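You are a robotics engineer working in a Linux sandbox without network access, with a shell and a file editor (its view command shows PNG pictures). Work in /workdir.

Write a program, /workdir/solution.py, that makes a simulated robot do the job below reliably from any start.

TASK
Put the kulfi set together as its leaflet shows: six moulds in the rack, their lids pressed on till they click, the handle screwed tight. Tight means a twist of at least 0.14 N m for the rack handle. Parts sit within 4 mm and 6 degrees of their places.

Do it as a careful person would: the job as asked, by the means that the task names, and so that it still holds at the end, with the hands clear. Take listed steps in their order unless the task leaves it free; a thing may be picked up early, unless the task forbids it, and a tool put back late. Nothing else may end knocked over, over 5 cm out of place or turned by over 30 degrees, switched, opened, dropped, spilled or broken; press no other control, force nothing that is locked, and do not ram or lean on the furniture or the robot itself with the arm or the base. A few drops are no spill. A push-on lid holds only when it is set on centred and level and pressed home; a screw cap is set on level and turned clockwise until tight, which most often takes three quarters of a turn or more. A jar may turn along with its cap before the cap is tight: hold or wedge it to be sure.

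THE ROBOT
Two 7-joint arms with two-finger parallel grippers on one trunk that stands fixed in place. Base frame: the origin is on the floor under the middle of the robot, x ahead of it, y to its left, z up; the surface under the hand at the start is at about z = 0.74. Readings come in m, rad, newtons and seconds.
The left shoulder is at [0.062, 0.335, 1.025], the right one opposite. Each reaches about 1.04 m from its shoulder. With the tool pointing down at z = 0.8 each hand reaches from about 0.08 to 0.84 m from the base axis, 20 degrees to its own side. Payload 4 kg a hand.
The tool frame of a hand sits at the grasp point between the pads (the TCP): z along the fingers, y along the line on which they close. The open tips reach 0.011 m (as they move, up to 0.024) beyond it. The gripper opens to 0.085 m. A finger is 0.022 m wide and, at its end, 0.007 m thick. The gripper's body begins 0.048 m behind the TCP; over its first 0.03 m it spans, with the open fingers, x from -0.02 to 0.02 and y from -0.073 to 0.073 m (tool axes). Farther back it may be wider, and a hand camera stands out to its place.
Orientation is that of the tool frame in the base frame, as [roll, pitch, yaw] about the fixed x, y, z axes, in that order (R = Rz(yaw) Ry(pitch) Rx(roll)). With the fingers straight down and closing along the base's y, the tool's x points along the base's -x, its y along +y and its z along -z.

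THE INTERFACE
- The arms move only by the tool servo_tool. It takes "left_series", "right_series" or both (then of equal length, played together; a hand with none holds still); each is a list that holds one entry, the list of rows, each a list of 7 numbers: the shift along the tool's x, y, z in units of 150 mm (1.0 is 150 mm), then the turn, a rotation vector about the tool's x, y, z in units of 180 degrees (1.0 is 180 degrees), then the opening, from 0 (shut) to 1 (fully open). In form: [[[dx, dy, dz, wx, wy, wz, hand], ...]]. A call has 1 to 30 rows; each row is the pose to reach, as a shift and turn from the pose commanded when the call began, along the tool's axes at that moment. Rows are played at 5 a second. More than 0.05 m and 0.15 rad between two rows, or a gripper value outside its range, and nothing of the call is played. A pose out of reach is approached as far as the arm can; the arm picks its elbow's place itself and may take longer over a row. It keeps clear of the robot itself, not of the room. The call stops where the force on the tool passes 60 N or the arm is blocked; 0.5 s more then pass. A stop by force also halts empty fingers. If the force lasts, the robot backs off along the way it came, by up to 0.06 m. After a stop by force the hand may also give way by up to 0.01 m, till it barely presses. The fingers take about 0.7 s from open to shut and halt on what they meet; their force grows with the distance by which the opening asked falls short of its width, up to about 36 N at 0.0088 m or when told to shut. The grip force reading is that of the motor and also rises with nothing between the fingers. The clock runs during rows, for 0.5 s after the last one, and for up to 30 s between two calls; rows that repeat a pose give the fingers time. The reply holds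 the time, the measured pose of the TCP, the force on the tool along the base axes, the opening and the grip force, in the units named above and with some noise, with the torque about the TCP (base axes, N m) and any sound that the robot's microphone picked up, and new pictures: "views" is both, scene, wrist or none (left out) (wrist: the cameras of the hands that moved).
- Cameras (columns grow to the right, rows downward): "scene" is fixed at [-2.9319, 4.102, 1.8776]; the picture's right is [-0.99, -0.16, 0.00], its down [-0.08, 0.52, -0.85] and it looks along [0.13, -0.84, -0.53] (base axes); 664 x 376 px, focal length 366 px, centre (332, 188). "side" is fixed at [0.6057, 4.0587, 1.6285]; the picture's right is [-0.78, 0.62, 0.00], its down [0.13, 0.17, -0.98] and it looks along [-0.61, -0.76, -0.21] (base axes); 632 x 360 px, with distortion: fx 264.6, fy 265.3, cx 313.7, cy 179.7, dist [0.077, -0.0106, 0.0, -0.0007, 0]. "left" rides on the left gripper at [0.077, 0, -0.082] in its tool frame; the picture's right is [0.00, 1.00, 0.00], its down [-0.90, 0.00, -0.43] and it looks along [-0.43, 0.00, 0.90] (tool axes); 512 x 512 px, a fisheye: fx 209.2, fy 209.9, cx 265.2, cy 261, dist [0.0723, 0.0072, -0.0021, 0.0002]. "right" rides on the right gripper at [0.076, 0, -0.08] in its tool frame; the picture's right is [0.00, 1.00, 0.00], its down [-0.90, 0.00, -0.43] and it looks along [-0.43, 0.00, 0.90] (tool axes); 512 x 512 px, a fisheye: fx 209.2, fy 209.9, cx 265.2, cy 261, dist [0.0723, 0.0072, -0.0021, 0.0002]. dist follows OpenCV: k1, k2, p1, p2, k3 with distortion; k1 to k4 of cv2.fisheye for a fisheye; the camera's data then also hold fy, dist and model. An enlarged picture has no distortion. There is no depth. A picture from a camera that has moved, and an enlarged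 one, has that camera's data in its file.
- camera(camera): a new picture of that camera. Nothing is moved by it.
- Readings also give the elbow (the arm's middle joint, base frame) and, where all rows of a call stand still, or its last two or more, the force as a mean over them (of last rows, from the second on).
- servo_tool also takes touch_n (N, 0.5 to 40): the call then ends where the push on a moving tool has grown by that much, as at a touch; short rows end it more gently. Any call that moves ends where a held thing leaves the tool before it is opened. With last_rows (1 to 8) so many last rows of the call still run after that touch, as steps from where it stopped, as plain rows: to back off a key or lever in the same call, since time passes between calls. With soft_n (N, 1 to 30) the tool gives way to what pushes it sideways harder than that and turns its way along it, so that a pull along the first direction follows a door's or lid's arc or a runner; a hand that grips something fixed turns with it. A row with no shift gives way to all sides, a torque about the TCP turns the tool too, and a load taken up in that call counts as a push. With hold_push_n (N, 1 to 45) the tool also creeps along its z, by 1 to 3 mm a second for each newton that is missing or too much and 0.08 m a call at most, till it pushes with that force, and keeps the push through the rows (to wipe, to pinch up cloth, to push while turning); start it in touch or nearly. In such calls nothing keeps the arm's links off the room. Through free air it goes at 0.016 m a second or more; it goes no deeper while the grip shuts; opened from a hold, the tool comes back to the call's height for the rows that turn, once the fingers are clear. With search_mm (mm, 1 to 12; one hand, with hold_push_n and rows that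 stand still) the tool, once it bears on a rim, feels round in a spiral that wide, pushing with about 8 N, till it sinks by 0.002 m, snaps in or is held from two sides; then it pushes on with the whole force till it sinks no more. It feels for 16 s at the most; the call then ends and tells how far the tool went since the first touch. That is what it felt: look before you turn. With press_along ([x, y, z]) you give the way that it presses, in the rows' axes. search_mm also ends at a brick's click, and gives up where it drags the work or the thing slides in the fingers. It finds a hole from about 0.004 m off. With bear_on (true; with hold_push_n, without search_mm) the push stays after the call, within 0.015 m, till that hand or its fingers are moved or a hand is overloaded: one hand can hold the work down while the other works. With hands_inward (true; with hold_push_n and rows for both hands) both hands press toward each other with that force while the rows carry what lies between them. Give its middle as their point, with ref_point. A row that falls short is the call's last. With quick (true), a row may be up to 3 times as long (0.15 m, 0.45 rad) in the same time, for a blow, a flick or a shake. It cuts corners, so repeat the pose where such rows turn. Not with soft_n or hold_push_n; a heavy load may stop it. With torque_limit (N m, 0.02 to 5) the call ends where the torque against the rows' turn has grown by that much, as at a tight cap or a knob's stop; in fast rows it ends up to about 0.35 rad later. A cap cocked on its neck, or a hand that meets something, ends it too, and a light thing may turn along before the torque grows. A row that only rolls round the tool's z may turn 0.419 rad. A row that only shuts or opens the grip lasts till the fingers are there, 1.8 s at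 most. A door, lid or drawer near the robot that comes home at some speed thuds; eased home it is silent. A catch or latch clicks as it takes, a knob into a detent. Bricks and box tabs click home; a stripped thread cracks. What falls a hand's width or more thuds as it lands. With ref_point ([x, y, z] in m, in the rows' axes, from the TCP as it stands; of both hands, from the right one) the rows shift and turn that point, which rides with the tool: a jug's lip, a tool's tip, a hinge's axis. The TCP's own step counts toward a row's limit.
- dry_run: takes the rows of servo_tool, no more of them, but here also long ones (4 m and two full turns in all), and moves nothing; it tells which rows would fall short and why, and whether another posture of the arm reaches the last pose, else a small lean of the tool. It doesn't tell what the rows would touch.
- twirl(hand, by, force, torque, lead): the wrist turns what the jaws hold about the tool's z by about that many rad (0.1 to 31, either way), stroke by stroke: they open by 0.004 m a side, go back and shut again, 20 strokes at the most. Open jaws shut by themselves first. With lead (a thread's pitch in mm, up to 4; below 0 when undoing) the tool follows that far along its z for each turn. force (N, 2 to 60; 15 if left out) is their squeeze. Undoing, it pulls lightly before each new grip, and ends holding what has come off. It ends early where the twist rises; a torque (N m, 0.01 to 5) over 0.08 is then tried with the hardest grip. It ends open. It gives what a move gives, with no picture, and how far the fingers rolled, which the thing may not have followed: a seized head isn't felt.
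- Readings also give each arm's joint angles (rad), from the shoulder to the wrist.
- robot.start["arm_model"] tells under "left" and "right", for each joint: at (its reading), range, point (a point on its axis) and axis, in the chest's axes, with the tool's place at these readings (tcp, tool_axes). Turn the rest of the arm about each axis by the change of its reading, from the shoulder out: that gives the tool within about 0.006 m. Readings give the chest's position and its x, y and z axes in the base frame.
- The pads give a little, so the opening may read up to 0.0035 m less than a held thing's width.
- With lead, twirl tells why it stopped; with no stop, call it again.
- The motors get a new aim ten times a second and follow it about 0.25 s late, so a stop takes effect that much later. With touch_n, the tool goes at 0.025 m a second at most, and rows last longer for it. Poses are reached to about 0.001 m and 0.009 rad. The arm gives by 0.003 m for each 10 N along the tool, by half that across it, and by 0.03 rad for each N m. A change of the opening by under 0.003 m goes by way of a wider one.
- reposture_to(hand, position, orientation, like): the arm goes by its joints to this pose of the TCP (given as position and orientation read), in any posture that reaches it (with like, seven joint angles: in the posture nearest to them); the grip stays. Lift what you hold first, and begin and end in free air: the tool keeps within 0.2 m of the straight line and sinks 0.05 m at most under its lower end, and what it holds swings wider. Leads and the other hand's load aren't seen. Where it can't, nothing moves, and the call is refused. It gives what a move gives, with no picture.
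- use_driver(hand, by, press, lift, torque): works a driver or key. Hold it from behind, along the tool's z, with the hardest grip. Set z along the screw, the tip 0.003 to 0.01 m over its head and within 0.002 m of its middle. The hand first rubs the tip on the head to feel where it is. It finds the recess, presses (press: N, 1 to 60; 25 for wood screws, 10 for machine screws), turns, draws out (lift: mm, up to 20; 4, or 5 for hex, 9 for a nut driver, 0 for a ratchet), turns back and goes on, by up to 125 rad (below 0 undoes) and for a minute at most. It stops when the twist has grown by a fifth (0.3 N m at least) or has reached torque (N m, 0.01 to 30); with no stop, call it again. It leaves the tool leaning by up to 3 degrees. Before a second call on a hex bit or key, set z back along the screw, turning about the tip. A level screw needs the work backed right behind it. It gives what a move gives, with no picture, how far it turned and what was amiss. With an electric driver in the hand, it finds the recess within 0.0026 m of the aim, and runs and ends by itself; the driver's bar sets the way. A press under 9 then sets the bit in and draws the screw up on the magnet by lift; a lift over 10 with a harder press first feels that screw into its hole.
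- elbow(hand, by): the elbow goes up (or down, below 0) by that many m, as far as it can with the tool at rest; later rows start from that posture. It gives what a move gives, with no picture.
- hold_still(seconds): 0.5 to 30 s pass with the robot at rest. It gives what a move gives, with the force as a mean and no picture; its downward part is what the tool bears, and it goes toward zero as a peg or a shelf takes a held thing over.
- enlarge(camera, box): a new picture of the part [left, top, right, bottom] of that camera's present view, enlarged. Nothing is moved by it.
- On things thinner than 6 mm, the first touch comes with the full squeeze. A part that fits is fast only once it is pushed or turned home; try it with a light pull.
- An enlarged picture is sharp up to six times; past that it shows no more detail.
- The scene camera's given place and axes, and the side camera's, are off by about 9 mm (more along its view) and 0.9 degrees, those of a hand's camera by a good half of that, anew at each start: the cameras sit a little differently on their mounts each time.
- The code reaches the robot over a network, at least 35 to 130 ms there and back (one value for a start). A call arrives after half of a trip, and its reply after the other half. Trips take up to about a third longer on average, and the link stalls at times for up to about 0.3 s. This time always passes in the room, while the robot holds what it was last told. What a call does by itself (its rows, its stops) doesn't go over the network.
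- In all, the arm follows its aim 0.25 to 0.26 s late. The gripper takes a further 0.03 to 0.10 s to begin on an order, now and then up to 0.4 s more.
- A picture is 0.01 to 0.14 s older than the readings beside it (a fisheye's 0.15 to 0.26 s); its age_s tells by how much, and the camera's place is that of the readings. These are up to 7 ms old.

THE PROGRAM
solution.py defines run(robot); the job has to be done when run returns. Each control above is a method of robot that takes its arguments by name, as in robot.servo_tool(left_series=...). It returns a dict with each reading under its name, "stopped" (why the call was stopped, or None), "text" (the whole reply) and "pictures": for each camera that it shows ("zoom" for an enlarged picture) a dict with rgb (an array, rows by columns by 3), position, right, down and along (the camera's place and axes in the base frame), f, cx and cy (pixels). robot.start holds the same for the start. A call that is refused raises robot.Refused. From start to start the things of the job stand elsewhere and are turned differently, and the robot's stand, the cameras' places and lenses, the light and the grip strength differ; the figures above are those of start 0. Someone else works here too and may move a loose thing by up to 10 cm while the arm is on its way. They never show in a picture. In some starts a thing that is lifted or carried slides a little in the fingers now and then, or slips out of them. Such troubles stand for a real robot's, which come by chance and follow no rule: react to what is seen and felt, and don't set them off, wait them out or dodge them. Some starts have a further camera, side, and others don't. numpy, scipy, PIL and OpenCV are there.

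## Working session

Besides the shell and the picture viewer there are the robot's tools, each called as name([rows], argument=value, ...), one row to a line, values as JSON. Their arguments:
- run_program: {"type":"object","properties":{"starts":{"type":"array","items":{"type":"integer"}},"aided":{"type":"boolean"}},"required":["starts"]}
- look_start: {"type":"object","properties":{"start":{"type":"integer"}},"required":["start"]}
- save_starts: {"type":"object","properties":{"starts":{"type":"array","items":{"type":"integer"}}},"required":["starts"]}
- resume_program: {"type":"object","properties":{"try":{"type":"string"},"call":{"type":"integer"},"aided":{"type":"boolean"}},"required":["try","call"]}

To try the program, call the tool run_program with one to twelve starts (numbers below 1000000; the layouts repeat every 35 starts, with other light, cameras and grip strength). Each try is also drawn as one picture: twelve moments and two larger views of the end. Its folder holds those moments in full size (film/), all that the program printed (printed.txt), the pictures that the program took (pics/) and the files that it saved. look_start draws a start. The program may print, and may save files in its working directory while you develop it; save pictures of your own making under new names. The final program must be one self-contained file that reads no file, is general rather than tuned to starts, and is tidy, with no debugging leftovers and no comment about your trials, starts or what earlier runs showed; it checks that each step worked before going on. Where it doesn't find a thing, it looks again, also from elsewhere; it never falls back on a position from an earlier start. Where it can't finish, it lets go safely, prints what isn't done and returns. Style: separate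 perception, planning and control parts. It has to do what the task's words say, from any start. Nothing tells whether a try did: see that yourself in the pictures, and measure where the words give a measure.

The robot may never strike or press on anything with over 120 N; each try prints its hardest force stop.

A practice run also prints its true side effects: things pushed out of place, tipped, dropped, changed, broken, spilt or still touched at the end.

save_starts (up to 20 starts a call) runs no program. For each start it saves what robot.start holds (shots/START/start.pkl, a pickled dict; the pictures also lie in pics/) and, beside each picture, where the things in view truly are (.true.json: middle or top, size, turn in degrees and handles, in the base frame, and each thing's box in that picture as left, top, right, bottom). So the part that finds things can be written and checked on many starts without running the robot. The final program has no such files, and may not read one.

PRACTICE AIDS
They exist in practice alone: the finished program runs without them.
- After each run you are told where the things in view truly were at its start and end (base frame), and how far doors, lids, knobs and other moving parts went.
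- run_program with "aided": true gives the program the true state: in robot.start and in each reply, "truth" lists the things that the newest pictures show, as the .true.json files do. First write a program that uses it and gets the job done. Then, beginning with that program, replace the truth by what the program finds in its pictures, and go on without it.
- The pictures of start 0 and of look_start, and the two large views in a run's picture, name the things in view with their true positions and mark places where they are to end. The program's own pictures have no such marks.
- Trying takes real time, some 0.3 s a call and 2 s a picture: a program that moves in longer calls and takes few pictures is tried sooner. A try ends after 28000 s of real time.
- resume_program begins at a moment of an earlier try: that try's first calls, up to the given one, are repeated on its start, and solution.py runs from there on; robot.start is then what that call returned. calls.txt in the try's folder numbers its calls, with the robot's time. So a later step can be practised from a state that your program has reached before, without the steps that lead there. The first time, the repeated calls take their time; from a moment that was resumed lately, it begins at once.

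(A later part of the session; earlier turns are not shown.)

run_program(starts=[140,142,143,145,147,148,151,154,155,157], aided=true)

```text
start 140: the program ran to its end; ended at 1176 s after 475 calls; force stops 0; side effects: none; picture: runs/024_start140/film.png
truly, at the start (base frame, m): kulfi rack middle [0.646, -0.131, 0.773], turned -94.0 degrees; kulfi mould middle [0.506, 0.003, 0.752], turned 157.0 degrees; kulfi mould middle [0.57, -0.325, 0.752], turned -33.0 degrees; kulfi mould middle [0.602, 0.036, 0.752], turned 166.0 degrees; kulfi mould middle [0.664, -0.322, 0.752], turned -19.0 degrees; kulfi mould middle [0.683, 0.101, 0.752], turned 140.0 degrees; kulfi mould middle [0.74, -0.349, 0.752], turned -9.0 degrees; green mould lid middle [0.497, -0.087, 0.747], turned 172.0 degrees; yellow mould lid middle [0.458, -0.293, 0.747], turned 173.0 degrees; pink mould lid middle [0.443, 0.127, 0.747], turned 158.0 degrees; green mould lid middle [0.827, -0.231, 0.747], turned 144.0 degrees; yellow mould lid middle [0.655, 0.206, 0.747], turned -35.0 degrees; pink mould lid middle [0.868, -0.394, 0.747], turned 40.0 degrees; rack handle middle [0.867, -0.078, 0.783], turned 154.0 degrees
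truly, at the end (base frame, m): kulfi rack middle [0.646, -0.131, 0.773], turned -94.0 degrees; kulfi mould middle [0.694, -0.164, 0.787], turned 68.0 degrees; kulfi mould middle [0.594, -0.155, 0.787], turned -49.0 degrees; kulfi mould middle [0.649, -0.073, 0.787], turned -66.0 degrees; kulfi mould middle [0.642, -0.19, 0.787], turned 86.0 degrees; kulfi mould middle [0.696, -0.105, 0.787], turned -79.0 degrees; kulfi mould middle [0.599, -0.098, 0.787], turned -51.0 degrees; green mould lid middle [0.633, -0.149, 0.808], turned 175.0 degrees; yellow mould lid middle [0.458, -0.293, 0.747], turned 173.0 degrees; pink mould lid middle [0.443, 0.127, 0.747], turned 158.0 degrees; green mould lid middle [0.827, -0.231, 0.747], turned 144.0 degrees; yellow mould lid middle [0.655, 0.206, 0.747], turned -35.0 degrees; pink mould lid middle [0.868, -0.394, 0.747], turned 40.0 degrees; rack handle middle [0.867, -0.078, 0.783], turned 154.0 degrees
mould';   hole 4 0.75 0.24 'mould';   hole 5 0.86 0.22 'mould';   handle 0.12 False
   further
   round the rack {'green lid': 1}
      on rack green lid [-0.013 -0.019  0.067] [ 0.2   0.27 -0.94] 0.84 0.93
      on rack green lid [-0.013 -0.019  0.069] [-0.17 -0.25  0.95] 0.86 0.93
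      on rack green lid [-0.013 -0.019  0.066] [-0.2  -0.25 -0.95] 0.76 0.93
   survey -0.4939999999999998 [ 0.6458 -0.1311  0.74  ] [('green lid', [0.633, -0.15, 0.809]), ('yellow lid', [0.655, 0.206, 0.747]), ('handle', [0.867, -0.078, 0.783]), ('green lid', [0.827, -0.231, 0.747]), ('pink lid', [0.868, -0.394, 0.747]), ('pink lid', [0.443, 0.126, 0.747]), ('yellow lid', [0.458, -0.293, 0.747])] 216
Looking again, since no green lid is within reach.
   rack quality 0.22 [np.float64(0.74), np.float64(0.69), np.float64(0.69)]
   rack 0.82 [-0.3  0.7  0. ] 0.4
   hole 0 0.87 0.25 'mould';   hole 1 0.8 0.32 'mould';   hole 2 0.84 0.29 'mould';   hole 3 0.71 0.3 'mould';   hole 4 0.76 0.27 'mould';   hole 5 0.9 0.24 'mould';   handle 0.1 False
   further
   survey -0.49199999999999977 [ 0.6457 -0.131   0.74  ] [('yellow lid', [0.656, 0.206, 0.747]), ('yellow lid', [0.459, -0.293, 0.747]), ('green lid', [0.828, -0.231, 0.747]), ('handle', [0.867, -0.078, 0.783]), ('pink lid', [0.868, -0.394, 0.747]), ('pink lid', [0.443, 0.126, 0.747]), ('green lid', [0.633, -0.151, 0.809])] 174
Looking again, since no green lid is within reach.
   rack quality 0.34 [np.float64(0.78), np.float64(0.78), np.float64(0.78)]
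   rack 0.81 [0.5 0.9 0. ] 0.5
   hole 0 0.83 0.26 'mould';   hole 1 0.77 0.31 'mould';   hole 2 0.86 0.32 'mould';   hole 3 0.73 0.36 'mould';   hole 4 0.77 0.25 'mould';   hole 5 0.86 0.35 'mould';   handle 0.12 False
   further
   round the rack {'green lid': 1}
      on rack green lid [-0.013 -0.019  0.069] [-0.18 -0.23  0.96] 0.83 0.93
      on rack green lid [-0.013 -0.019  0.068] [ 0.18  0.24 -0.96] 0.83 0.93
   survey -0.49199999999999977 [ 0.6459 -0.1307  0.74  ] [('yellow lid', [0.458, -0.293, 0.747]), ('handle', [0.867, -0.079, 0.783]), ('yellow lid', [0.656, 0.206, 0.747]), ('green lid', [0.827, -0.231, 0.747]), ('pink lid', [0.443, 0.126, 0.747]), ('pink lid', [0.868, -0.394, 0.747]), ('green lid', [0.633, -0.149, 0.808])] 142
Looking again, since no green lid is within reach.
Not done: put a green lid on; put a green lid on; put a yellow lid on; put a yellow lid on; put a pink lid on; put a pink lid on; put the handle on; screw the handle tight.
real 2050 s, cpu 352 s

start 142: the program ran to its end; ended at 1323 s after 551 calls; force stops 0; side effects: none; picture: runs/024_start142/film.png
truly, at the start (base frame, m): kulfi rack middle [0.534, -0.128, 0.773], turned -98.0 degrees; kulfi mould middle [0.463, 0.033, 0.752], turned -178.0 degrees; kulfi mould middle [0.522, -0.29, 0.752], turned -36.0 degrees; kulfi mould middle [0.566, 0.045, 0.752], turned -178.0 degrees; kulfi mould middle [0.608, -0.338, 0.752], turned -19.0 degrees; kulfi mould middle [0.72, 0.05, 0.752], turned 163.0 degrees; kulfi mould middle [0.692, -0.329, 0.752], turned -39.0 degrees; green mould lid middle [0.789, -0.054, 0.747], turned -49.0 degrees; yellow mould lid middle [0.791, -0.325, 0.747], turned -170.0 degrees; pink mould lid middle [0.581, 0.156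, 0.747], turned -136.0 degrees; green mould lid middle [0.431, -0.399, 0.747], turned 178.0 degrees; yellow mould lid middle [0.339, 0.105, 0.747], turned 101.0 degrees; pink mould lid middle [0.716, -0.07, 0.747], turned 14.0 degrees; rack handle middle [0.808, 0.065, 0.783], turned -11.0 degrees; pan support middle [0.595, 0.38, 0.766], turned -90.0 degrees; crown cover middle [0.715, 0.255, 0.747], turned -90.0 degrees
truly, at the end (base frame, m): kulfi rack middle [0.534, -0.128, 0.773], turned -97.0 degrees; kulfi mould middle [0.543, -0.07, 0.787], turned -84.0 degrees; kulfi mould middle [0.481, -0.151, 0.787], turned -36.0 degrees; kulfi mould middle [0.587, -0.105, 0.787], turned -82.0 degrees; kulfi mould middle [0.489, -0.091, 0.787], turned -22.0 degrees; kulfi mould middle [0.528, -0.185, 0.787], turned 7.0 degrees; kulfi mould middle [0.58, -0.163, 0.787], turned 152.0 degrees; green mould lid middle [0.528, -0.185, 0.829], turned -56.0 degrees; yellow mould lid middle [0.531, -0.148, 0.808], turned -107.0 degrees; pink mould lid middle [0.581, 0.156, 0.747], turned -136.0 degrees; green mould lid middle [0.543, -0.07, 0.829], turned -160.0 degrees; yellow mould lid middle [0.339, 0.105, 0.747], turned 101.0 degrees; pink mould lid middle [0.716, -0.07, 0.747], turned 14.0 degrees; rack handle middle [0.808, 0.065, 0.783], turned -11.0 degrees; pan support middle [0.595, 0.38, 0.766], turned -90.0 degrees
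at64(0.79), np.float64(0.8)]
   rack 0.82 [-0.5  0.8  0. ] 0.2
   hole 0 0.21 0.87 'lid';   hole 1 0.78 0.27 'mould';   hole 2 0.86 0.42 'mould';   hole 3 0.3 0.84 'lid';   hole 4 0.78 0.29 'mould';   hole 5 0.91 0.17 'mould';   handle 0.23 False
   further
   round the rack {'yellow lid': 1}
      on rack yellow lid [-0.003 -0.021  0.07 ] [-0.04 -0.34  0.94] 0.88 0.87
      on rack yellow lid [-0.003 -0.02   0.068] [ 0.04  0.34 -0.94] 0.88 0.87
   survey -0.49199999999999977 [ 0.5346 -0.1273  0.74  ] [('yellow lid', [0.531, -0.148, 0.808]), ('handle', [0.808, 0.065, 0.783]), ('yellow lid', [0.34, 0.105, 0.747]), ('pink lid', [0.581, 0.156, 0.747]), ('pink lid', [0.716, -0.07, 0.747])] 250
Looking again, since no yellow lid is within reach.
   rack quality 0.39 [np.float64(0.85), np.float64(0.85), np.float64(0.81)]
   rack 0.83 [-0.3  0.3  0. ] 0.3
   hole 0 0.34 0.92 'lid';   hole 1 0.84 0.38 'mould';   hole 2 0.82 0.4 'mould';   hole 3 0.27 0.81 'lid';   hole 4 0.78 0.22 'mould';   hole 5 0.89 0.26 'mould';   handle 0.15 False
   further
   round the rack {'yellow lid': 1}
      on rack yellow lid [-0.003 -0.021  0.069] [-0.03 -0.33  0.94] 0.88 0.83
      on rack yellow lid [-0.003 -0.02   0.068] [ 0.03  0.33 -0.94] 0.88 0.83
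   survey -0.49199999999999977 [ 0.5344 -0.1274  0.74  ] [('handle', [0.808, 0.065, 0.783]), ('yellow lid', [0.34, 0.105, 0.747]), ('pink lid', [0.581, 0.156, 0.747]), ('yellow lid', [0.532, -0.148, 0.809]), ('pink lid', [0.716, -0.069, 0.747])] 332
Looking again, since no yellow lid is within reach.
   rack quality 0.38 [np.float64(0.85), np.float64(0.86), np.float64(0.82)]
   rack 0.82 [0.1 0.4 0. ] 0.2
   hole 0 0.22 0.89 'lid';   hole 1 0.78 0.28 'mould';   hole 2 0.86 0.3 'mould';   hole 3 0.29 0.86 'lid';   hole 4 0.79 0.27 'mould';   hole 5 0.91 0.18 'mould';   handle 0.24 False
   further
   round the rack {'yellow lid': 1}
      on rack yellow lid [-0.003 -0.021  0.069] [-0.03 -0.33  0.94] 0.91 0.8
      on rack yellow lid [-0.003 -0.02   0.068] [ 0.04  0.34 -0.94] 0.9 0.79
   survey -0.48999999999999977 [ 0.5347 -0.1276  0.74  ] [('handle', [0.808, 0.066, 0.783]), ('yellow lid', [0.34, 0.105, 0.747]), ('pink lid', [0.716, -0.069, 0.747]), ('pink lid', [0.581, 0.155, 0.747]), ('yellow lid', [0.531, -0.148, 0.809])] 326
Looking again, since no yellow lid is within reach.
Not done: put a yellow lid on; put a yellow lid on; put a pink lid on; put a pink lid on; put the handle on; screw the handle tight.
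real 2248 s, cpu 419 s

start 143: the program ran to its end; ended at 1378 s after 628 calls; force stops 0; side effects: none; picture: runs/024_start143/film.png
truly, at the start (base frame, m): kulfi rack middle [0.618, -0.113, 0.773], turned -92.0 degrees; kulfi mould middle [0.424, -0.071, 0.752], turned 140.0 degrees; kulfi mould middle [0.524, -0.283, 0.752], turned -31.0 degrees; kulfi mould middle [0.551, 0.066, 0.752], turned 140.0 degrees; kulfi mould middle [0.618, -0.303, 0.752], turned -14.0 degrees; kulfi mould middle [0.708, 0.054, 0.752], turned 146.0 degrees; kulfi mould middle [0.696, -0.273, 0.752], turned -27.0 degrees; green mould lid middle [0.803, 0.072, 0.747], turned 7.0 degrees; yellow mould lid middle [0.436, -0.326, 0.747], turned -86.0 degrees; pink mould lid middle [0.698, 0.173, 0.747], turned 103.0 degrees; green mould lid middle [0.748, -0.407, 0.747], turned 63.0 degrees; yellow mould lid middle [0.803, 0.181, 0.747], turned -27.0 degrees; pink mould lid middle [0.764, -0.281, 0.747], turned -24.0 degrees; rack handle middle [0.784, -0.085, 0.783], turned 53.0 degrees; gas stove middle [0.646, 0.66, 0.786], turned -90.0 degrees; pan support middle [0.595, 0.38, 0.766], turned -90.0 degrees
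truly, at the end (base frame, m): kulfi rack middle [0.618, -0.113, 0.773], turned -92.0 degrees; kulfi mould middle [0.669, -0.087, 0.787], turned -47.0 degrees; kulfi mould middle [0.62, -0.055, 0.787], turned -51.0 degrees; kulfi mould middle [0.666, -0.145, 0.787], turned -6.0 degrees; kulfi mould middle [0.568, -0.141, 0.787], turned 12.0 degrees; kulfi mould middle [0.617, -0.172, 0.787], turned 11.0 degrees; kulfi mould middle [0.569, -0.082, 0.787], turned -47.0 degrees; green mould lid middle [0.617, -0.172, 0.829], turned -25.0 degrees; yellow mould lid middle [0.666, -0.145, 0.829], turned -46.0 degrees; pink mould lid middle [0.568, -0.141, 0.829], turned 115.0 degrees; green mould lid middle [0.62, -0.057, 0.83], turned 2.0 degrees; yellow mould lid middle [0.57, -0.082, 0.83], turned -104.0 degrees; pink mould lid middle [0.669, -0.087, 0.829], turned 52.0 degrees; rack handle middle [0.443, -0.021, 0.755], turned 89.0 degrees; pan support middle [0.595, 0.38, 0.766], turned -90.0 degrees
0.3 0. ] [ 0.1 -0.   0. ]
   press True [0.6 0.7 0.3] [-0.7 -2.1  6.5]
   seat lid 5 0.78 [-0.8 -0.1  0.6]
left picks pink lid at [0.699 0.172 0.747] slant 0 tilt 0.0 cost 1.78
   part 0.88 [-0.9  1.   0. ]
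   load 0.94 [-0.1 -0.2 -0.4] [0.9 0.1 0. ]
   rack 0.83 [-0.1 -0.   0. ] 0.8
   seat mould 2 0.81 [ 0.5 -0.7  0.2]
   load 0.93 [-0.1  0.3  0.7] [ 0.1 -0.2  0. ]
   press True [ 0.2 -0.7  0.2] [-1.1  1.7  6.7]
   seat lid 2 0.89 [ 0.4 -1.3  0.5]
right picks handle at [ 0.785 -0.085  0.783] slant 10 tilt 0.0 cost 0.83
   part 0.84 [-0.5 -0.1  0. ]
   load 0.85 [-0.  -0.6 -1.3] [ 0.2 -0.3  0. ]
CHAOS drops handle [ 0.631 -0.115  0.944]
Looking again, since the handle slipped out of the right hand.
   rack quality 0.09 [np.float64(0.27), np.float64(0.74), np.float64(0.67)]
   rack 0.76 [-0.5 -0.9  0. ] 0.7
   hole 0 0.27 0.93 'lid';   hole 1 0.37 0.9 'lid';   hole 2 0.29 0.82 'lid';   hole 3 0.35 0.85 'lid';   hole 4 0.31 0.83 'lid';   hole 5 0.24 0.94 'lid';   handle 0.16 False
   further
   round the rack {'handle': 1}
      on rack handle [ 0.057 -0.004  0.069] [ 1.   -0.04  0.07] 0.71 0.95
      on rack handle [ 0.057 -0.004  0.07 ] [-1.    0.05 -0.06] 0.47 0.89
   survey -0.4939999999999998 [ 0.6184 -0.1131  0.74  ] [('handle', [0.675, -0.117, 0.809])] 2
right picks handle at [ 0.675 -0.117  0.809] slant 80 tilt 10.0 cost 6.03 spare 0.074 0.004
   part 0.54 [0.4 0.8 0. ]
   load 0.65 [ 0.5  0.5 -3.4] [ 0.  -0.7  0.3]
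   load 0.73 [-2.   0.1  0.5] [ 0.3 -0.8  1.6]
   rack 0.75 [0.1 0.5 0. ] 0.3
   load 0.72 [-1.1 -0.6  0.2] [-0.2  0.7 -1.4]
Looking again, since the right hand met something on its way.
Looking again, since the handle slipped out of the right hand.
   rack quality 0.32 [np.float64(0.75), np.float64(0.65), np.float64(0.76)]
   rack 0.82 [-0.4 -0.6  0. ] 0.3
   hole 0 0.26 0.88 'lid';   hole 1 0.22 0.88 'lid';   hole 2 0.31 0.77 'lid';   hole 3 0.32 0.8 'lid';   hole 4 0.27 0.87 'lid';   hole 5 0.28 0.88 'lid';   handle 0.15 False
   further
   survey -0.48999999999999977 [ 0.6184 -0.1128  0.74  ] [('handle', [0.339, -0.295, 0.755])] 164
left picks handle at [ 0.339 -0.295  0.755] slant 68 tilt -0.0 cost 3.47
   part 0.69 [ 0.2 -0.4  0. ]
   load 0.85 [0.8 0.5 1.4] [-0.6 -0.2 -1.3]
   rack 0.72 [-0.1 -0.   0. ] 0.2
   load 0.85 [-1.7 -0.4 -3.1] [-0.9  0.1 -1.9]
Looking again, since the left hand met something on its way.
   put down at [ 0.404 -0.02   0.767] 6.38
Not done: put the handle on; screw the handle tight.
real 2145 s, cpu 329 s

start 145: the program ran to its end; ended at 1354 s after 552 calls; force stops 0; side effects: none; picture: runs/024_start145/film.png
truly, at the start (base frame, m): kulfi rack middle [0.62, -0.173, 0.773], turned -88.0 degrees; kulfi mould middle [0.449, -0.014, 0.752], turned 175.0 degrees; kulfi mould middle [0.485, -0.38, 0.752], turned -32.0 degrees; kulfi mould middle [0.575, 0.018, 0.752], turned 153.0 degrees; kulfi mould middle [0.6, -0.361, 0.752], turned 7.0 degrees; kulfi mould middle [0.66, -0.009, 0.752], turned 169.0 degrees; kulfi mould middle [0.692, -0.399, 0.752], turned -10.0 degrees; green mould lid middle [0.67, 0.086, 0.747], turned 169.0 degrees; yellow mould lid middle [0.763, -0.319, 0.747], turned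 -6.0 degrees; pink mould lid middle [0.773, -0.118, 0.747], turned 76.0 degrees; green mould lid middle [0.423, -0.18, 0.747], turned 34.0 degrees; yellow mould lid middle [0.487, 0.076, 0.747], turned -5.0 degrees; pink mould lid middle [0.618, -0.485, 0.747], turned 92.0 degrees; rack handle middle [0.399, -0.383, 0.783], turned 46.0 degrees; crown cover middle [0.715, 0.205, 0.747], turned -90.0 degrees
truly, at the end (base frame, m): kulfi rack middle [0.563, -0.121, 0.773], turned -88.0 degrees; kulfi mould middle [0.613, -0.092, 0.787], turned 136.0 degrees; kulfi mould middle [0.51, -0.094, 0.787], turned -13.0 degrees; kulfi mould middle [0.613, -0.148, 0.787], turned 122.0 degrees; kulfi mould middle [0.561, -0.063, 0.787], turned -56.0 degrees; kulfi mould middle [0.565, -0.178, 0.787], turned -121.0 degrees; kulfi mould middle [0.514, -0.152, 0.787], turned -42.0 degrees; green mould lid middle [0.57, -0.099, 0.807], turned 48.0 degrees; yellow mould lid middle [0.763, -0.319, 0.747], turned -6.0 degrees; pink mould lid middle [0.773, -0.118, 0.747], turned 76.0 degrees; green mould lid middle [0.423, -0.18, 0.747], turned 34.0 degrees; yellow mould lid middle [0.487, 0.076, 0.747], turned -5.0 degrees; pink mould lid middle [0.618, -0.485, 0.747], turned 92.0 degrees; rack handle middle [0.399, -0.383, 0.783], turned 46.0 degrees; pan support middle [0.595, 0.33, 0.766], turned -90.0 degrees
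False
   further
   round the rack {'green lid': 1}
      on rack green lid [0.007 0.022 0.068] [-0.07 -0.29 -0.95] 0.72 0.93
      on rack green lid [0.007 0.023 0.069] [0.07 0.3  0.95] 0.72 0.93
   survey -0.5419999999999998 [ 0.5627 -0.1212  0.74  ] [('handle', [0.399, -0.383, 0.783]), ('green lid', [0.424, -0.18, 0.747]), ('pink lid', [0.618, -0.485, 0.747]), ('yellow lid', [0.487, 0.076, 0.747]), ('yellow lid', [0.763, -0.319, 0.747]), ('green lid', [0.57, -0.098, 0.809]), ('pink lid', [0.773, -0.117, 0.747])] 30
Looking again, since no green lid is within reach.
   rack quality 0.29 [np.float64(0.74), np.float64(0.74), np.float64(0.77)]
   rack 0.85 [ 0.2 -0.8  0. ] 0.0
   hole 0 0.89 0.15 'mould';   hole 1 0.82 0.18 'mould';   hole 2 0.87 0.25 'mould';   hole 3 0.82 0.37 'mould';   hole 4 0.92 0.2 'mould';   hole 5 0.87 0.28 'mould';   handle 0.1 False
   further
   round the rack {'green lid': 1}
      on rack green lid [0.007 0.022 0.067] [-0.05 -0.3  -0.95] 0.71 0.93
      on rack green lid [0.007 0.023 0.069] [0.05 0.31 0.95] 0.7 0.93
   survey -0.5419999999999998 [ 0.5626 -0.1213  0.74  ] [('handle', [0.399, -0.383, 0.783]), ('green lid', [0.424, -0.181, 0.747]), ('yellow lid', [0.763, -0.319, 0.747]), ('yellow lid', [0.488, 0.076, 0.747]), ('pink lid', [0.618, -0.485, 0.747]), ('pink lid', [0.773, -0.117, 0.747]), ('green lid', [0.57, -0.099, 0.807])] 34
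Looking again, since no green lid is within reach.
   rack quality 0.45 [np.float64(0.83), np.float64(0.84), np.float64(0.76)]
   rack 0.78 [-0.1 -0.5  0. ] 0.2
   hole 0 0.84 0.1 'mould';   hole 1 0.87 0.28 'mould';   hole 2 0.8 0.3 'mould';   hole 3 0.81 0.35 'mould';   hole 4 0.84 0.23 'mould';   hole 5 0.88 0.26 'mould';   handle 0.16 False
   further
   round the rack {'green lid': 1}
      on rack green lid [0.007 0.022 0.068] [-0.06 -0.27 -0.96] 0.72 1.0
      on rack green lid [0.007 0.023 0.069] [0.05 0.27 0.96] 0.73 1.0
   survey -0.5419999999999998 [ 0.5629 -0.1213  0.74  ] [('handle', [0.399, -0.383, 0.783]), ('green lid', [0.424, -0.18, 0.747]), ('pink lid', [0.618, -0.485, 0.747]), ('yellow lid', [0.488, 0.076, 0.747]), ('yellow lid', [0.763, -0.319, 0.747]), ('pink lid', [0.773, -0.118, 0.747]), ('green lid', [0.57, -0.099, 0.809])] 30
Looking again, since no green lid is within reach.
Not done: put a green lid on; put a green lid on; put a yellow lid on; put a yellow lid on; put a pink lid on; put a pink lid on; put the handle on; screw the handle tight.
real 2239 s, cpu 413 s

start 147: the program ran to its end; ended at 1407 s after 648 calls; force stops 0; side effects: none; picture: runs/024_start147/film.png
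truly, at the start (base frame, m): kulfi rack middle [0.65, -0.143, 0.773], turned -89.0 degrees; kulfi mould middle [0.518, 0.047, 0.752], turned -174.0 degrees; kulfi mould middle [0.516, -0.238, 0.752], turned -26.0 degrees; kulfi mould middle [0.611, 0.087, 0.752], turned 142.0 degrees; kulfi mould middle [0.582, -0.316, 0.752], turned -18.0 degrees; kulfi mould middle [0.779, 0.041, 0.752], turned 132.0 degrees; kulfi mould middle [0.787, -0.212, 0.752], turned -37.0 degrees; green mould lid middle [0.527, 0.139, 0.747], turned 113.0 degrees; yellow mould lid middle [0.771, -0.319, 0.747], turned -23.0 degrees; pink mould lid middle [0.755, 0.169, 0.747], turned -164.0 degrees; green mould lid middle [0.354, -0.14, 0.747], turned -133.0 degrees; yellow mould lid middle [0.479, -0.104, 0.747], turned -68.0 degrees; pink mould lid middle [0.767, -0.401, 0.747], turned 126.0 degrees; rack handle middle [0.436, -0.18, 0.783], turned -59.0 degrees; crown cover middle [0.715, 0.255, 0.747], turned -90.0 degrees; pan support middle [0.595, 0.38, 0.766], turned -90.0 degrees
truly, at the end (base frame, m): kulfi rack middle [0.65, -0.143, 0.773], turned -89.0 degrees; kulfi mould middle [0.652, -0.2, 0.787], turned 0.0 degrees; kulfi mould middle [0.601, -0.174, 0.787], turned 154.0 degrees; kulfi mould middle [0.701, -0.114, 0.787], turned -72.0 degrees; kulfi mould middle [0.702, -0.171, 0.787], turned 59.0 degrees; kulfi mould middle [0.599, -0.115, 0.787], turned 2.0 degrees; kulfi mould middle [0.65, -0.084, 0.787], turned -45.0 degrees; green mould lid middle [0.65, -0.084, 0.829], turned 95.0 degrees; yellow mould lid middle [0.6, -0.116, 0.83], turned -36.0 degrees; pink mould lid middle [0.6, -0.177, 0.83], turned 29.0 degrees; green mould lid middle [0.652, -0.2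, 0.829], turned 121.0 degrees; yellow mould lid middle [0.702, -0.171, 0.829], turned -51.0 degrees; pink mould lid middle [0.701, -0.114, 0.829], turned 98.0 degrees; rack handle middle [0.65, -0.143, 0.845], turned 49.0 degrees; pan support middle [0.595, 0.38, 0.766], turned -90.0 degrees
d 0.92 [0.2 0.3 0.3] [0.1 0.1 0. ]
   press True [-0.2  0.7  0. ] [-0.7  0.5  5.4]
   seat lid 5 0.92 [ 1.5 -1.   0.2]
left picks pink lid at [0.756 0.169 0.747] slant 10 tilt 0.0 cost 2.0
   part 0.78 [-1.6  0.   0. ]
   load 0.84 [0.1 0.6 0.3] [0.7 0.  0.1]
CHAOS drops pink lid [ 0.557 -0.194  0.907]
Looking again, since the pink lid slipped out of the left hand.
   rack quality 0.31 [np.float64(0.74), np.float64(0.72), np.float64(0.74)]
   rack 0.86 [ 0.  -0.2  0. ] 0.3
   hole 0 0.28 0.88 'lid';   hole 1 0.38 0.86 'lid';   hole 2 0.73 0.35 'mould';   hole 3 0.32 0.83 'lid';   hole 4 0.36 0.88 'lid';   hole 5 0.3 0.89 'lid';   handle 0.1 False
   survey -0.49199999999999977 [ 0.6503 -0.1425  0.74  ] [('handle', [0.437, -0.179, 0.783]), ('pink lid', [0.546, -0.191, 0.747])] 4
right picks pink lid at [ 0.546 -0.191  0.747] slant 132 tilt 0.0 cost 9.42
   part 0.86 [-1.3  0.8  0. ]
   load 0.91 [-1.  -0.1  0.3] [ 0.2 -0.2  0.2]
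   put down at [ 0.398 -0.06   0.774] 6.8
left picks pink lid at [ 0.38  -0.06   0.762] slant 45 tilt -17.0 cost 4.15
   part 0.79 [ 1.5 -2.   0. ]
   load 0.84 [0.5 0.3 0.6] [ 0.6 -0.1  0.6]
   rack 0.66 [-0.7 -0.2  0. ] 0.4
   seat mould 2 0.7 [ 0.7 -0.6 -0.2]
   load 0.83 [-0.6  0.2  0.5] [0.2 0.4 0.2]
   press True [ 1.8  0.1 -0.7] [-0.2  0.   2.8]
   seat lid 2 0.79 [ 0.1 -1.3 -0.3]
right picks handle at [ 0.437 -0.179  0.783] slant 0 tilt 0.0 cost 0.69
   part 0.77 [-0.9 -0.4  0. ]
   load 0.73 [-0.9 -0.1  0.5] [-0.1  0.2  0. ]
CHAOS drops handle [ 0.659 -0.159  0.945]
Looking again, since the handle slipped out of the right hand.
   rack quality 0.29 [np.float64(0.62), np.float64(0.69), np.float64(0.61)]
   rack 0.75 [-1.1 -0.8  0. ] 0.1
   hole 0 0.29 0.89 'lid';   hole 1 0.29 0.26 'lid';   hole 2 0.24 0.68 'lid';   hole 3 0.24 0.83 'lid';   hole 4 0.37 0.8 'lid';   hole 5 0.32 0.87 'lid';   handle 0.17 False
   further
   round the rack {'handle': 1}
      on rack handle [-0.037 -0.011  0.09 ] [-0.73  0.36  0.58] 0.72 0.88
   survey -0.49199999999999977 [ 0.6499 -0.1429  0.74  ] [('handle', [0.613, -0.154, 0.83])] 0
right picks handle at [ 0.613 -0.154  0.83 ] slant -56 tilt -0.0 cost 3.79
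   part 0.6 [ 0.  -0.5  0. ]
   load 0.72 [0.3 0.1 0.9] [ 0.4  0.3 -0.5]
   rack 0.76 [ 0.3 -0.   0. ] 0.3
   load 0.72 [ 0.1  0.1 -0.3] [ 0.1 -0.2 -0.1]
   stud [ 0.3 -0.3  0.2] [-0.1 -0.1 -0.5]
   rack 0.7 [-0.3  0.5  0. ] 0.5
   seat handle None 0.71 [-0.2 -0.1 -0.4]
Done; the handle was tightened with 0.20 N m.
real 2214 s, cpu 371 s

start 148: the program did not end by itself; ended at 1102 s after 461 calls; force stops 0; side effects: none; picture: runs/024_start148/film.png
truly, at the start (base frame, m): kulfi rack middle [0.43, -0.163, 0.773], turned -1.0 degrees; kulfi mould middle [0.501, -0.007, 0.752], turned 168.0 degrees; kulfi mould middle [0.521, -0.357, 0.752], turned -47.0 degrees; kulfi mould middle [0.602, 0.028, 0.752], turned 145.0 degrees; kulfi mould middle [0.744, -0.232, 0.752], turned -39.0 degrees; kulfi mould middle [0.645, -0.088, 0.752], turned 153.0 degrees; kulfi mould middle [0.639, -0.287, 0.752], turned -33.0 degrees; green mould lid middle [0.362, 0.068, 0.747], turned 2.0 degrees; yellow mould lid middle [0.674, -0.454, 0.747], turned -175.0 degrees; pink mould lid middle [0.82, -0.091, 0.747], turned -112.0 degrees; green mould lid middle [0.564, -0.163, 0.747], turned -175.0 degrees; yellow mould lid middle [0.777, 0.115, 0.747], turned 175.0 degrees; pink mould lid middle [0.639, -0.382, 0.747], turned -142.0 degrees; rack handle middle [0.751, -0.128, 0.783], turned 157.0 degrees; crown cover middle [0.715, 0.205, 0.747], turned -90.0 degrees; pan support middle [0.595, 0.33, 0.766], turned -90.0 degrees
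truly, at the end (base frame, m): kulfi rack middle [0.43, -0.163, 0.773], turned -1.0 degrees; kulfi mould middle [0.459, -0.214, 0.787], turned 150.0 degrees; kulfi mould middle [0.372, -0.163, 0.787], turned 15.0 degrees; kulfi mould middle [0.488, -0.165, 0.787], turned -90.0 degrees; kulfi mould middle [0.402, -0.114, 0.787], turned -22.0 degrees; kulfi mould middle [0.46, -0.112, 0.787], turned -89.0 degrees; kulfi mould middle [0.399, -0.213, 0.787], turned -46.0 degrees; green mould lid middle [0.46, -0.112, 0.829], turned -13.0 degrees; yellow mould lid middle [0.674, -0.454, 0.747], turned -175.0 degrees; pink mould lid middle [0.82, -0.091, 0.747], turned -112.0 degrees; green mould lid middle [0.433, -0.198, 0.816], turned 45.0 degrees; yellow mould lid middle [0.777, 0.115, 0.747], turned 175.0 degrees; pink mould lid middle [0.639, -0.382, 0.747], turned -142.0 degrees; rack handle middle [0.751, -0.128, 0.783], turned 157.0 degrees; kulfi leaflet middle [0.968, -0.203, 0.873], turned -90.0 degrees; pan support middle [0.595, 0.33, 0.766], turned -90.0 degrees
0.752] slant 64 tilt -0.0 cost 2.83
   part 0.7 [-0.4 -0.6  0. ]
   load 0.86 [-2.2 -0.6  2.6] [-0.2  0.8 -0.5]
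   rack 0.92 [-0.3 -0.5  0. ] 0.2
   load 0.85 [ 1.9  0.  -0.9] [-0.  -0.  -0.1]
   in [-1.1  0.3 -0.1] [-0.4  0.4  0.3]
   seat mould 3 0.57 [-1.2 -0.8  0.1]
right picks mould at [ 0.521 -0.356  0.752] slant 72 tilt -0.0 cost 5.6
   part 0.76 [-0.4 -0.4  0. ]
   load 0.86 [ 0.2 -0.3  0.5] [-0.1 -0.2 -0.3]
   put down at [0.533 0.003 0.772] 6.66
left picks mould at [ 0.56  -0.02   0.752] slant -56 tilt -0.0 cost 2.94
   part 0.65 [0.8 0.8 0. ]
   load 0.88 [-0.5  0.7  0.6] [ 0.2  0.4 -0.4]
   rack 0.68 [0.5 0.8 0. ] 0.1
   load 0.79 [0.3 0.4 0.1] [-0.  0.  0.]
   in [ 0.3  0.  -0.9] [ 0.9 -0.1  0.8]
   seat mould 2 0.74 [-0.4 -0.8 -0.5]
right picks green lid at [0.363 0.068 0.747] slant 0 tilt 0.0 cost 0.99
   part 0.88 [-1.  -0.2  0. ]
   load 0.94 [-0.2  0.1 -0.2] [1.1 0.4 0. ]
   rack 0.86 [ 0.4 -0.5  0. ] 0.1
   seat mould 0 0.81 [0.5 1.1 0. ]
   load 0.89 [-0.1 -0.1  0.2] [0.1 0.1 0. ]
   press True [ 0.9  0.6 -0. ] [-0.7  0.   9.6]
   seat lid 0 0.92 [ 0.5  1.  -0.2]
right picks green lid at [ 0.564 -0.162  0.747] slant 0 tilt 0.0 cost 1.5
   part 0.91 [-0.8 -0.7  0. ]
   load 0.9 [-0.2  0.1  3. ] [0.2 0.5 0. ]
CHAOS drops green lid [ 0.414 -0.21   0.909]
Looking again, since the green lid slipped out of the right hand.
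   rack quality 0.46 [np.float64(0.71), np.float64(0.71), np.float64(0.65)]
   rack 0.79 [-0.2  0.2  0. ] 0.2
   hole 0 0.31 0.86 'lid';   hole 1 0.72 0.26 'mould';   hole 2 0.69 0.29 'mould';   hole 3 0.71 0.21 'mould';   hole 4 0.62 0.18 'mould';   hole 5 0.71 0.14 'mould';   handle 0.13 False
   further
   round the rack {'green lid': 1}
      on rack green lid [ 0.002 -0.035  0.076] [-0.81  0.48  0.33] 0.75 1.0
      on rack green lid [ 0.003 -0.035  0.077] [ 0.81 -0.48 -0.33] 0.76 1.0
   survey -0.5399999999999998 [ 0.4298 -0.1631  0.74  ] [('handle', [0.75, -0.127, 0.783]), ('pink lid', [0.639, -0.381, 0.747]), ('green lid', [0.433, -0.198, 0.817]), ('yellow lid', [0.776, 0.115, 0.747]), ('yellow lid', [0.674, -0.454, 0.747]), ('pink lid', [0.819, -0.089, 0.747])] 124
Looking again, since no green lid is within reach.
   rack quality 0.47 [np.float64(0.65), np.float64(0.69), np.float64(0.67)]
   rack 0.79 [-0.7 -0.5  0. ] 0.3
   hole 0 0.24 0.88 'lid';   hole 1 0.72 0.23 'mould';   hole 2 0.59 0.2 'mould';   hole 3 0.67 0.31 'mould';   hole 4 0.65 0.1 'mould';   hole 5 0.75 0.18 'mould';   handle 0.11 False
   further

start 151: the program ran to its end; ended at 1363 s after 572 calls; force stops 0; side effects: none; picture: runs/024_start151/film.png
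truly, at the start (base frame, m): kulfi rack middle [0.577, -0.138, 0.773], turned -92.0 degrees; kulfi mould middle [0.52, 0.058, 0.752], turned 169.0 degrees; kulfi mould middle [0.432, -0.203, 0.752], turned -19.0 degrees; kulfi mould middle [0.607, 0.021, 0.752], turned 143.0 degrees; kulfi mould middle [0.585, -0.317, 0.752], turned -41.0 degrees; kulfi mould middle [0.721, -0.048, 0.752], turned 153.0 degrees; kulfi mould middle [0.725, -0.3, 0.752], turned -52.0 degrees; green mould lid middle [0.798, 0.117, 0.747], turned 102.0 degrees; yellow mould lid middle [0.804, -0.432, 0.747], turned -24.0 degrees; pink mould lid middle [0.805, 0.001, 0.747], turned -6.0 degrees; green mould lid middle [0.434, -0.413, 0.747], turned 38.0 degrees; yellow mould lid middle [0.426, 0.125, 0.747], turned -152.0 degrees; pink mould lid middle [0.716, -0.404, 0.747], turned 46.0 degrees; rack handle middle [0.404, -0.082, 0.783], turned -81.0 degrees; gas stove middle [0.646, 0.66, 0.786], turned -90.0 degrees; pan support middle [0.595, 0.38, 0.766], turned -90.0 degrees
truly, at the end (base frame, m): kulfi rack middle [0.617, -0.181, 0.773], turned -92.0 degrees; kulfi mould middle [0.568, -0.15, 0.787], turned -46.0 degrees; kulfi mould middle [0.665, -0.211, 0.787], turned -75.0 degrees; kulfi mould middle [0.615, -0.239, 0.787], turned -2.0 degrees; kulfi mould middle [0.669, -0.155, 0.787], turned -47.0 degrees; kulfi mould middle [0.566, -0.208, 0.787], turned -160.0 degrees; kulfi mould middle [0.62, -0.123, 0.787], turned -46.0 degrees; green mould lid middle [0.62, -0.123, 0.829], turned 115.0 degrees; yellow mould lid middle [0.804, -0.432, 0.747], turned -24.0 degrees; pink mould lid middle [0.805, 0.001, 0.747], turned -6.0 degrees; green mould lid middle [0.615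, -0.239, 0.829], turned 52.0 degrees; yellow mould lid middle [0.644, -0.231, 0.815], turned 110.0 degrees; pink mould lid middle [0.716, -0.404, 0.747], turned 46.0 degrees; rack handle middle [0.404, -0.082, 0.783], turned -81.0 degrees; pan support middle [0.595, 0.38, 0.766], turned -90.0 degrees
';   handle 0.14 False
   further
   round the rack {'yellow lid': 1}
      on rack yellow lid [ 0.028 -0.05   0.075] [ 0.94  0.35 -0.01] 0.72 0.73
      on rack green lid [-0.001 -0.058  0.088] [ 0.05 -0.08 -1.  ] 0.74 0.29
   survey -0.49199999999999977 [ 0.6169 -0.1804  0.74  ] [('handle', [0.404, -0.081, 0.783]), ('pink lid', [0.804, 0.002, 0.747]), ('pink lid', [0.717, -0.403, 0.747]), ('yellow lid', [0.805, -0.432, 0.747]), ('yellow lid', [0.645, -0.23, 0.815])] 20
right picks yellow lid at [ 0.645 -0.23   0.815] slant 132 tilt -0.0 cost 7.56
   part 0.0 [2.7 0.5 0. ]
Looking again, since the yellow lid is no longer where it was.
   rack quality 0.3 [np.float64(0.78), np.float64(0.72), np.float64(0.72)]
   rack 0.84 [ 0.8 -2.9  0. ] 0.5
   hole 0 0.3 0.84 'lid';   hole 1 0.89 0.33 'mould';   hole 2 0.82 0.29 'mould';   hole 3 0.32 0.8 'lid';   hole 4 0.74 0.27 'mould';   hole 5 0.88 0.11 'mould';   handle 0.23 False
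   survey -0.49199999999999977 [ 0.6169 -0.1807  0.74  ] [('handle', [0.404, -0.081, 0.783]), ('yellow lid', [0.806, -0.431, 0.747]), ('pink lid', [0.804, 0.001, 0.747]), ('yellow lid', [0.644, -0.23, 0.815]), ('pink lid', [0.717, -0.401, 0.747])] 24
right picks yellow lid at [ 0.644 -0.23   0.815] slant 132 tilt -0.0 cost 7.65
   part 0.0 [3.7 1.2 0. ]
Looking again, since the yellow lid is no longer where it was.
   rack quality 0.27 [np.float64(0.75), np.float64(0.67), np.float64(0.75)]
   rack 0.84 [-0.   0.8  0. ] 0.5
   hole 0 0.3 0.88 'lid';   hole 1 0.9 0.29 'mould';   hole 2 0.85 0.27 'mould';   hole 3 0.24 0.9 'lid';   hole 4 0.78 0.23 'mould';   hole 5 0.89 0.15 'mould';   handle 0.18 False
   further
   round the rack {'yellow lid': 1}
      on rack yellow lid [ 0.028 -0.05   0.075] [ 0.94  0.34 -0.01] 0.78 0.81
      on rack green lid [-0.001 -0.058  0.088] [ 0.02 -0.01 -1.  ] 0.85 0.35
      on rack green lid [-0.    -0.057  0.092] [-0.05  0.57  0.82] 0.65 1.0
   survey -0.48999999999999977 [ 0.6168 -0.1802  0.74  ] [('handle', [0.404, -0.081, 0.783]), ('pink lid', [0.804, 0.002, 0.747]), ('yellow lid', [0.805, -0.432, 0.747]), ('pink lid', [0.717, -0.404, 0.747]), ('yellow lid', [0.645, -0.23, 0.815])] 34
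right picks yellow lid at [ 0.645 -0.23   0.815] slant 132 tilt -0.0 cost 8.96
   part 0.0 [2.9 0.5 0. ]
Looking again, since the yellow lid is no longer where it was.
Not done: put a yellow lid on; put a yellow lid on; put a pink lid on; put a pink lid on; put the handle on; screw the handle tight.
real 2139 s, cpu 379 s

start 154: the program ran to its end; ended at 1002 s after 385 calls; force stops 0; side effects: none; picture: runs/024_start154/film.png
truly, at the start (base frame, m): kulfi rack middle [0.652, -0.109, 0.773], turned 179.0 degrees; kulfi mould middle [0.521, 0.043, 0.752], turned 179.0 degrees; kulfi mould middle [0.418, -0.269, 0.752], turned -55.0 degrees; kulfi mould middle [0.62, 0.064, 0.752], turned 165.0 degrees; kulfi mould middle [0.573, -0.279, 0.752], turned -2.0 degrees; kulfi mould middle [0.695, 0.049, 0.752], turned 145.0 degrees; kulfi mould middle [0.659, -0.333, 0.752], turned -32.0 degrees; green mould lid middle [0.357, 0.005, 0.747], turned -141.0 degrees; yellow mould lid middle [0.728, -0.289, 0.747], turned -179.0 degrees; pink mould lid middle [0.409, -0.145, 0.747], turned 43.0 degrees; green mould lid middle [0.38, -0.398, 0.747], turned -140.0 degrees; yellow mould lid middle [0.803, -0.175, 0.747], turned 70.0 degrees; pink mould lid middle [0.497, -0.441, 0.747], turned -57.0 degrees; rack handle middle [0.836, -0.335, 0.783], turned 17.0 degrees; crown cover middle [0.715, 0.255, 0.747], turned -90.0 degrees
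truly, at the end (base frame, m): kulfi rack middle [0.652, -0.109, 0.773], turned 179.0 degrees; kulfi mould middle [0.711, -0.11, 0.787], turned 45.0 degrees; kulfi mould middle [0.621, -0.159, 0.787], turned -1.0 degrees; kulfi mould middle [0.68, -0.161, 0.787], turned 13.0 degrees; kulfi mould middle [0.623, -0.059, 0.787], turned -31.0 degrees; kulfi mould middle [0.682, -0.061, 0.787], turned -75.0 degrees; kulfi mould middle [0.622, -0.12, 0.806], turned -114.0 degrees; green mould lid middle [0.357, 0.005, 0.747], turned -141.0 degrees; yellow mould lid middle [0.728, -0.289, 0.747], turned -179.0 degrees; pink mould lid middle [0.409, -0.145, 0.747], turned 43.0 degrees; green mould lid middle [0.38, -0.398, 0.747], turned -140.0 degrees; yellow mould lid middle [0.803, -0.175, 0.747], turned 70.0 degrees; pink mould lid middle [0.497, -0.441, 0.747], turned -57.0 degrees; rack handle middle [0.836, -0.335, 0.783], turned 17.0 degrees; pan support middle [0.595, 0.38, 0.766], turned -90.0 degrees
ole 2 0.79 0.27 'mould';   hole 3 0.75 0.3 'mould';   hole 4 0.79 0.3 'mould';   hole 5 0.94 0.32 'mould';   handle 0.17 False
   further
   round the rack {'mould': 1}
      on rack mould [-0.029 -0.011  0.067] [ 0.9  -0.43  0.13] 0.86 0.94
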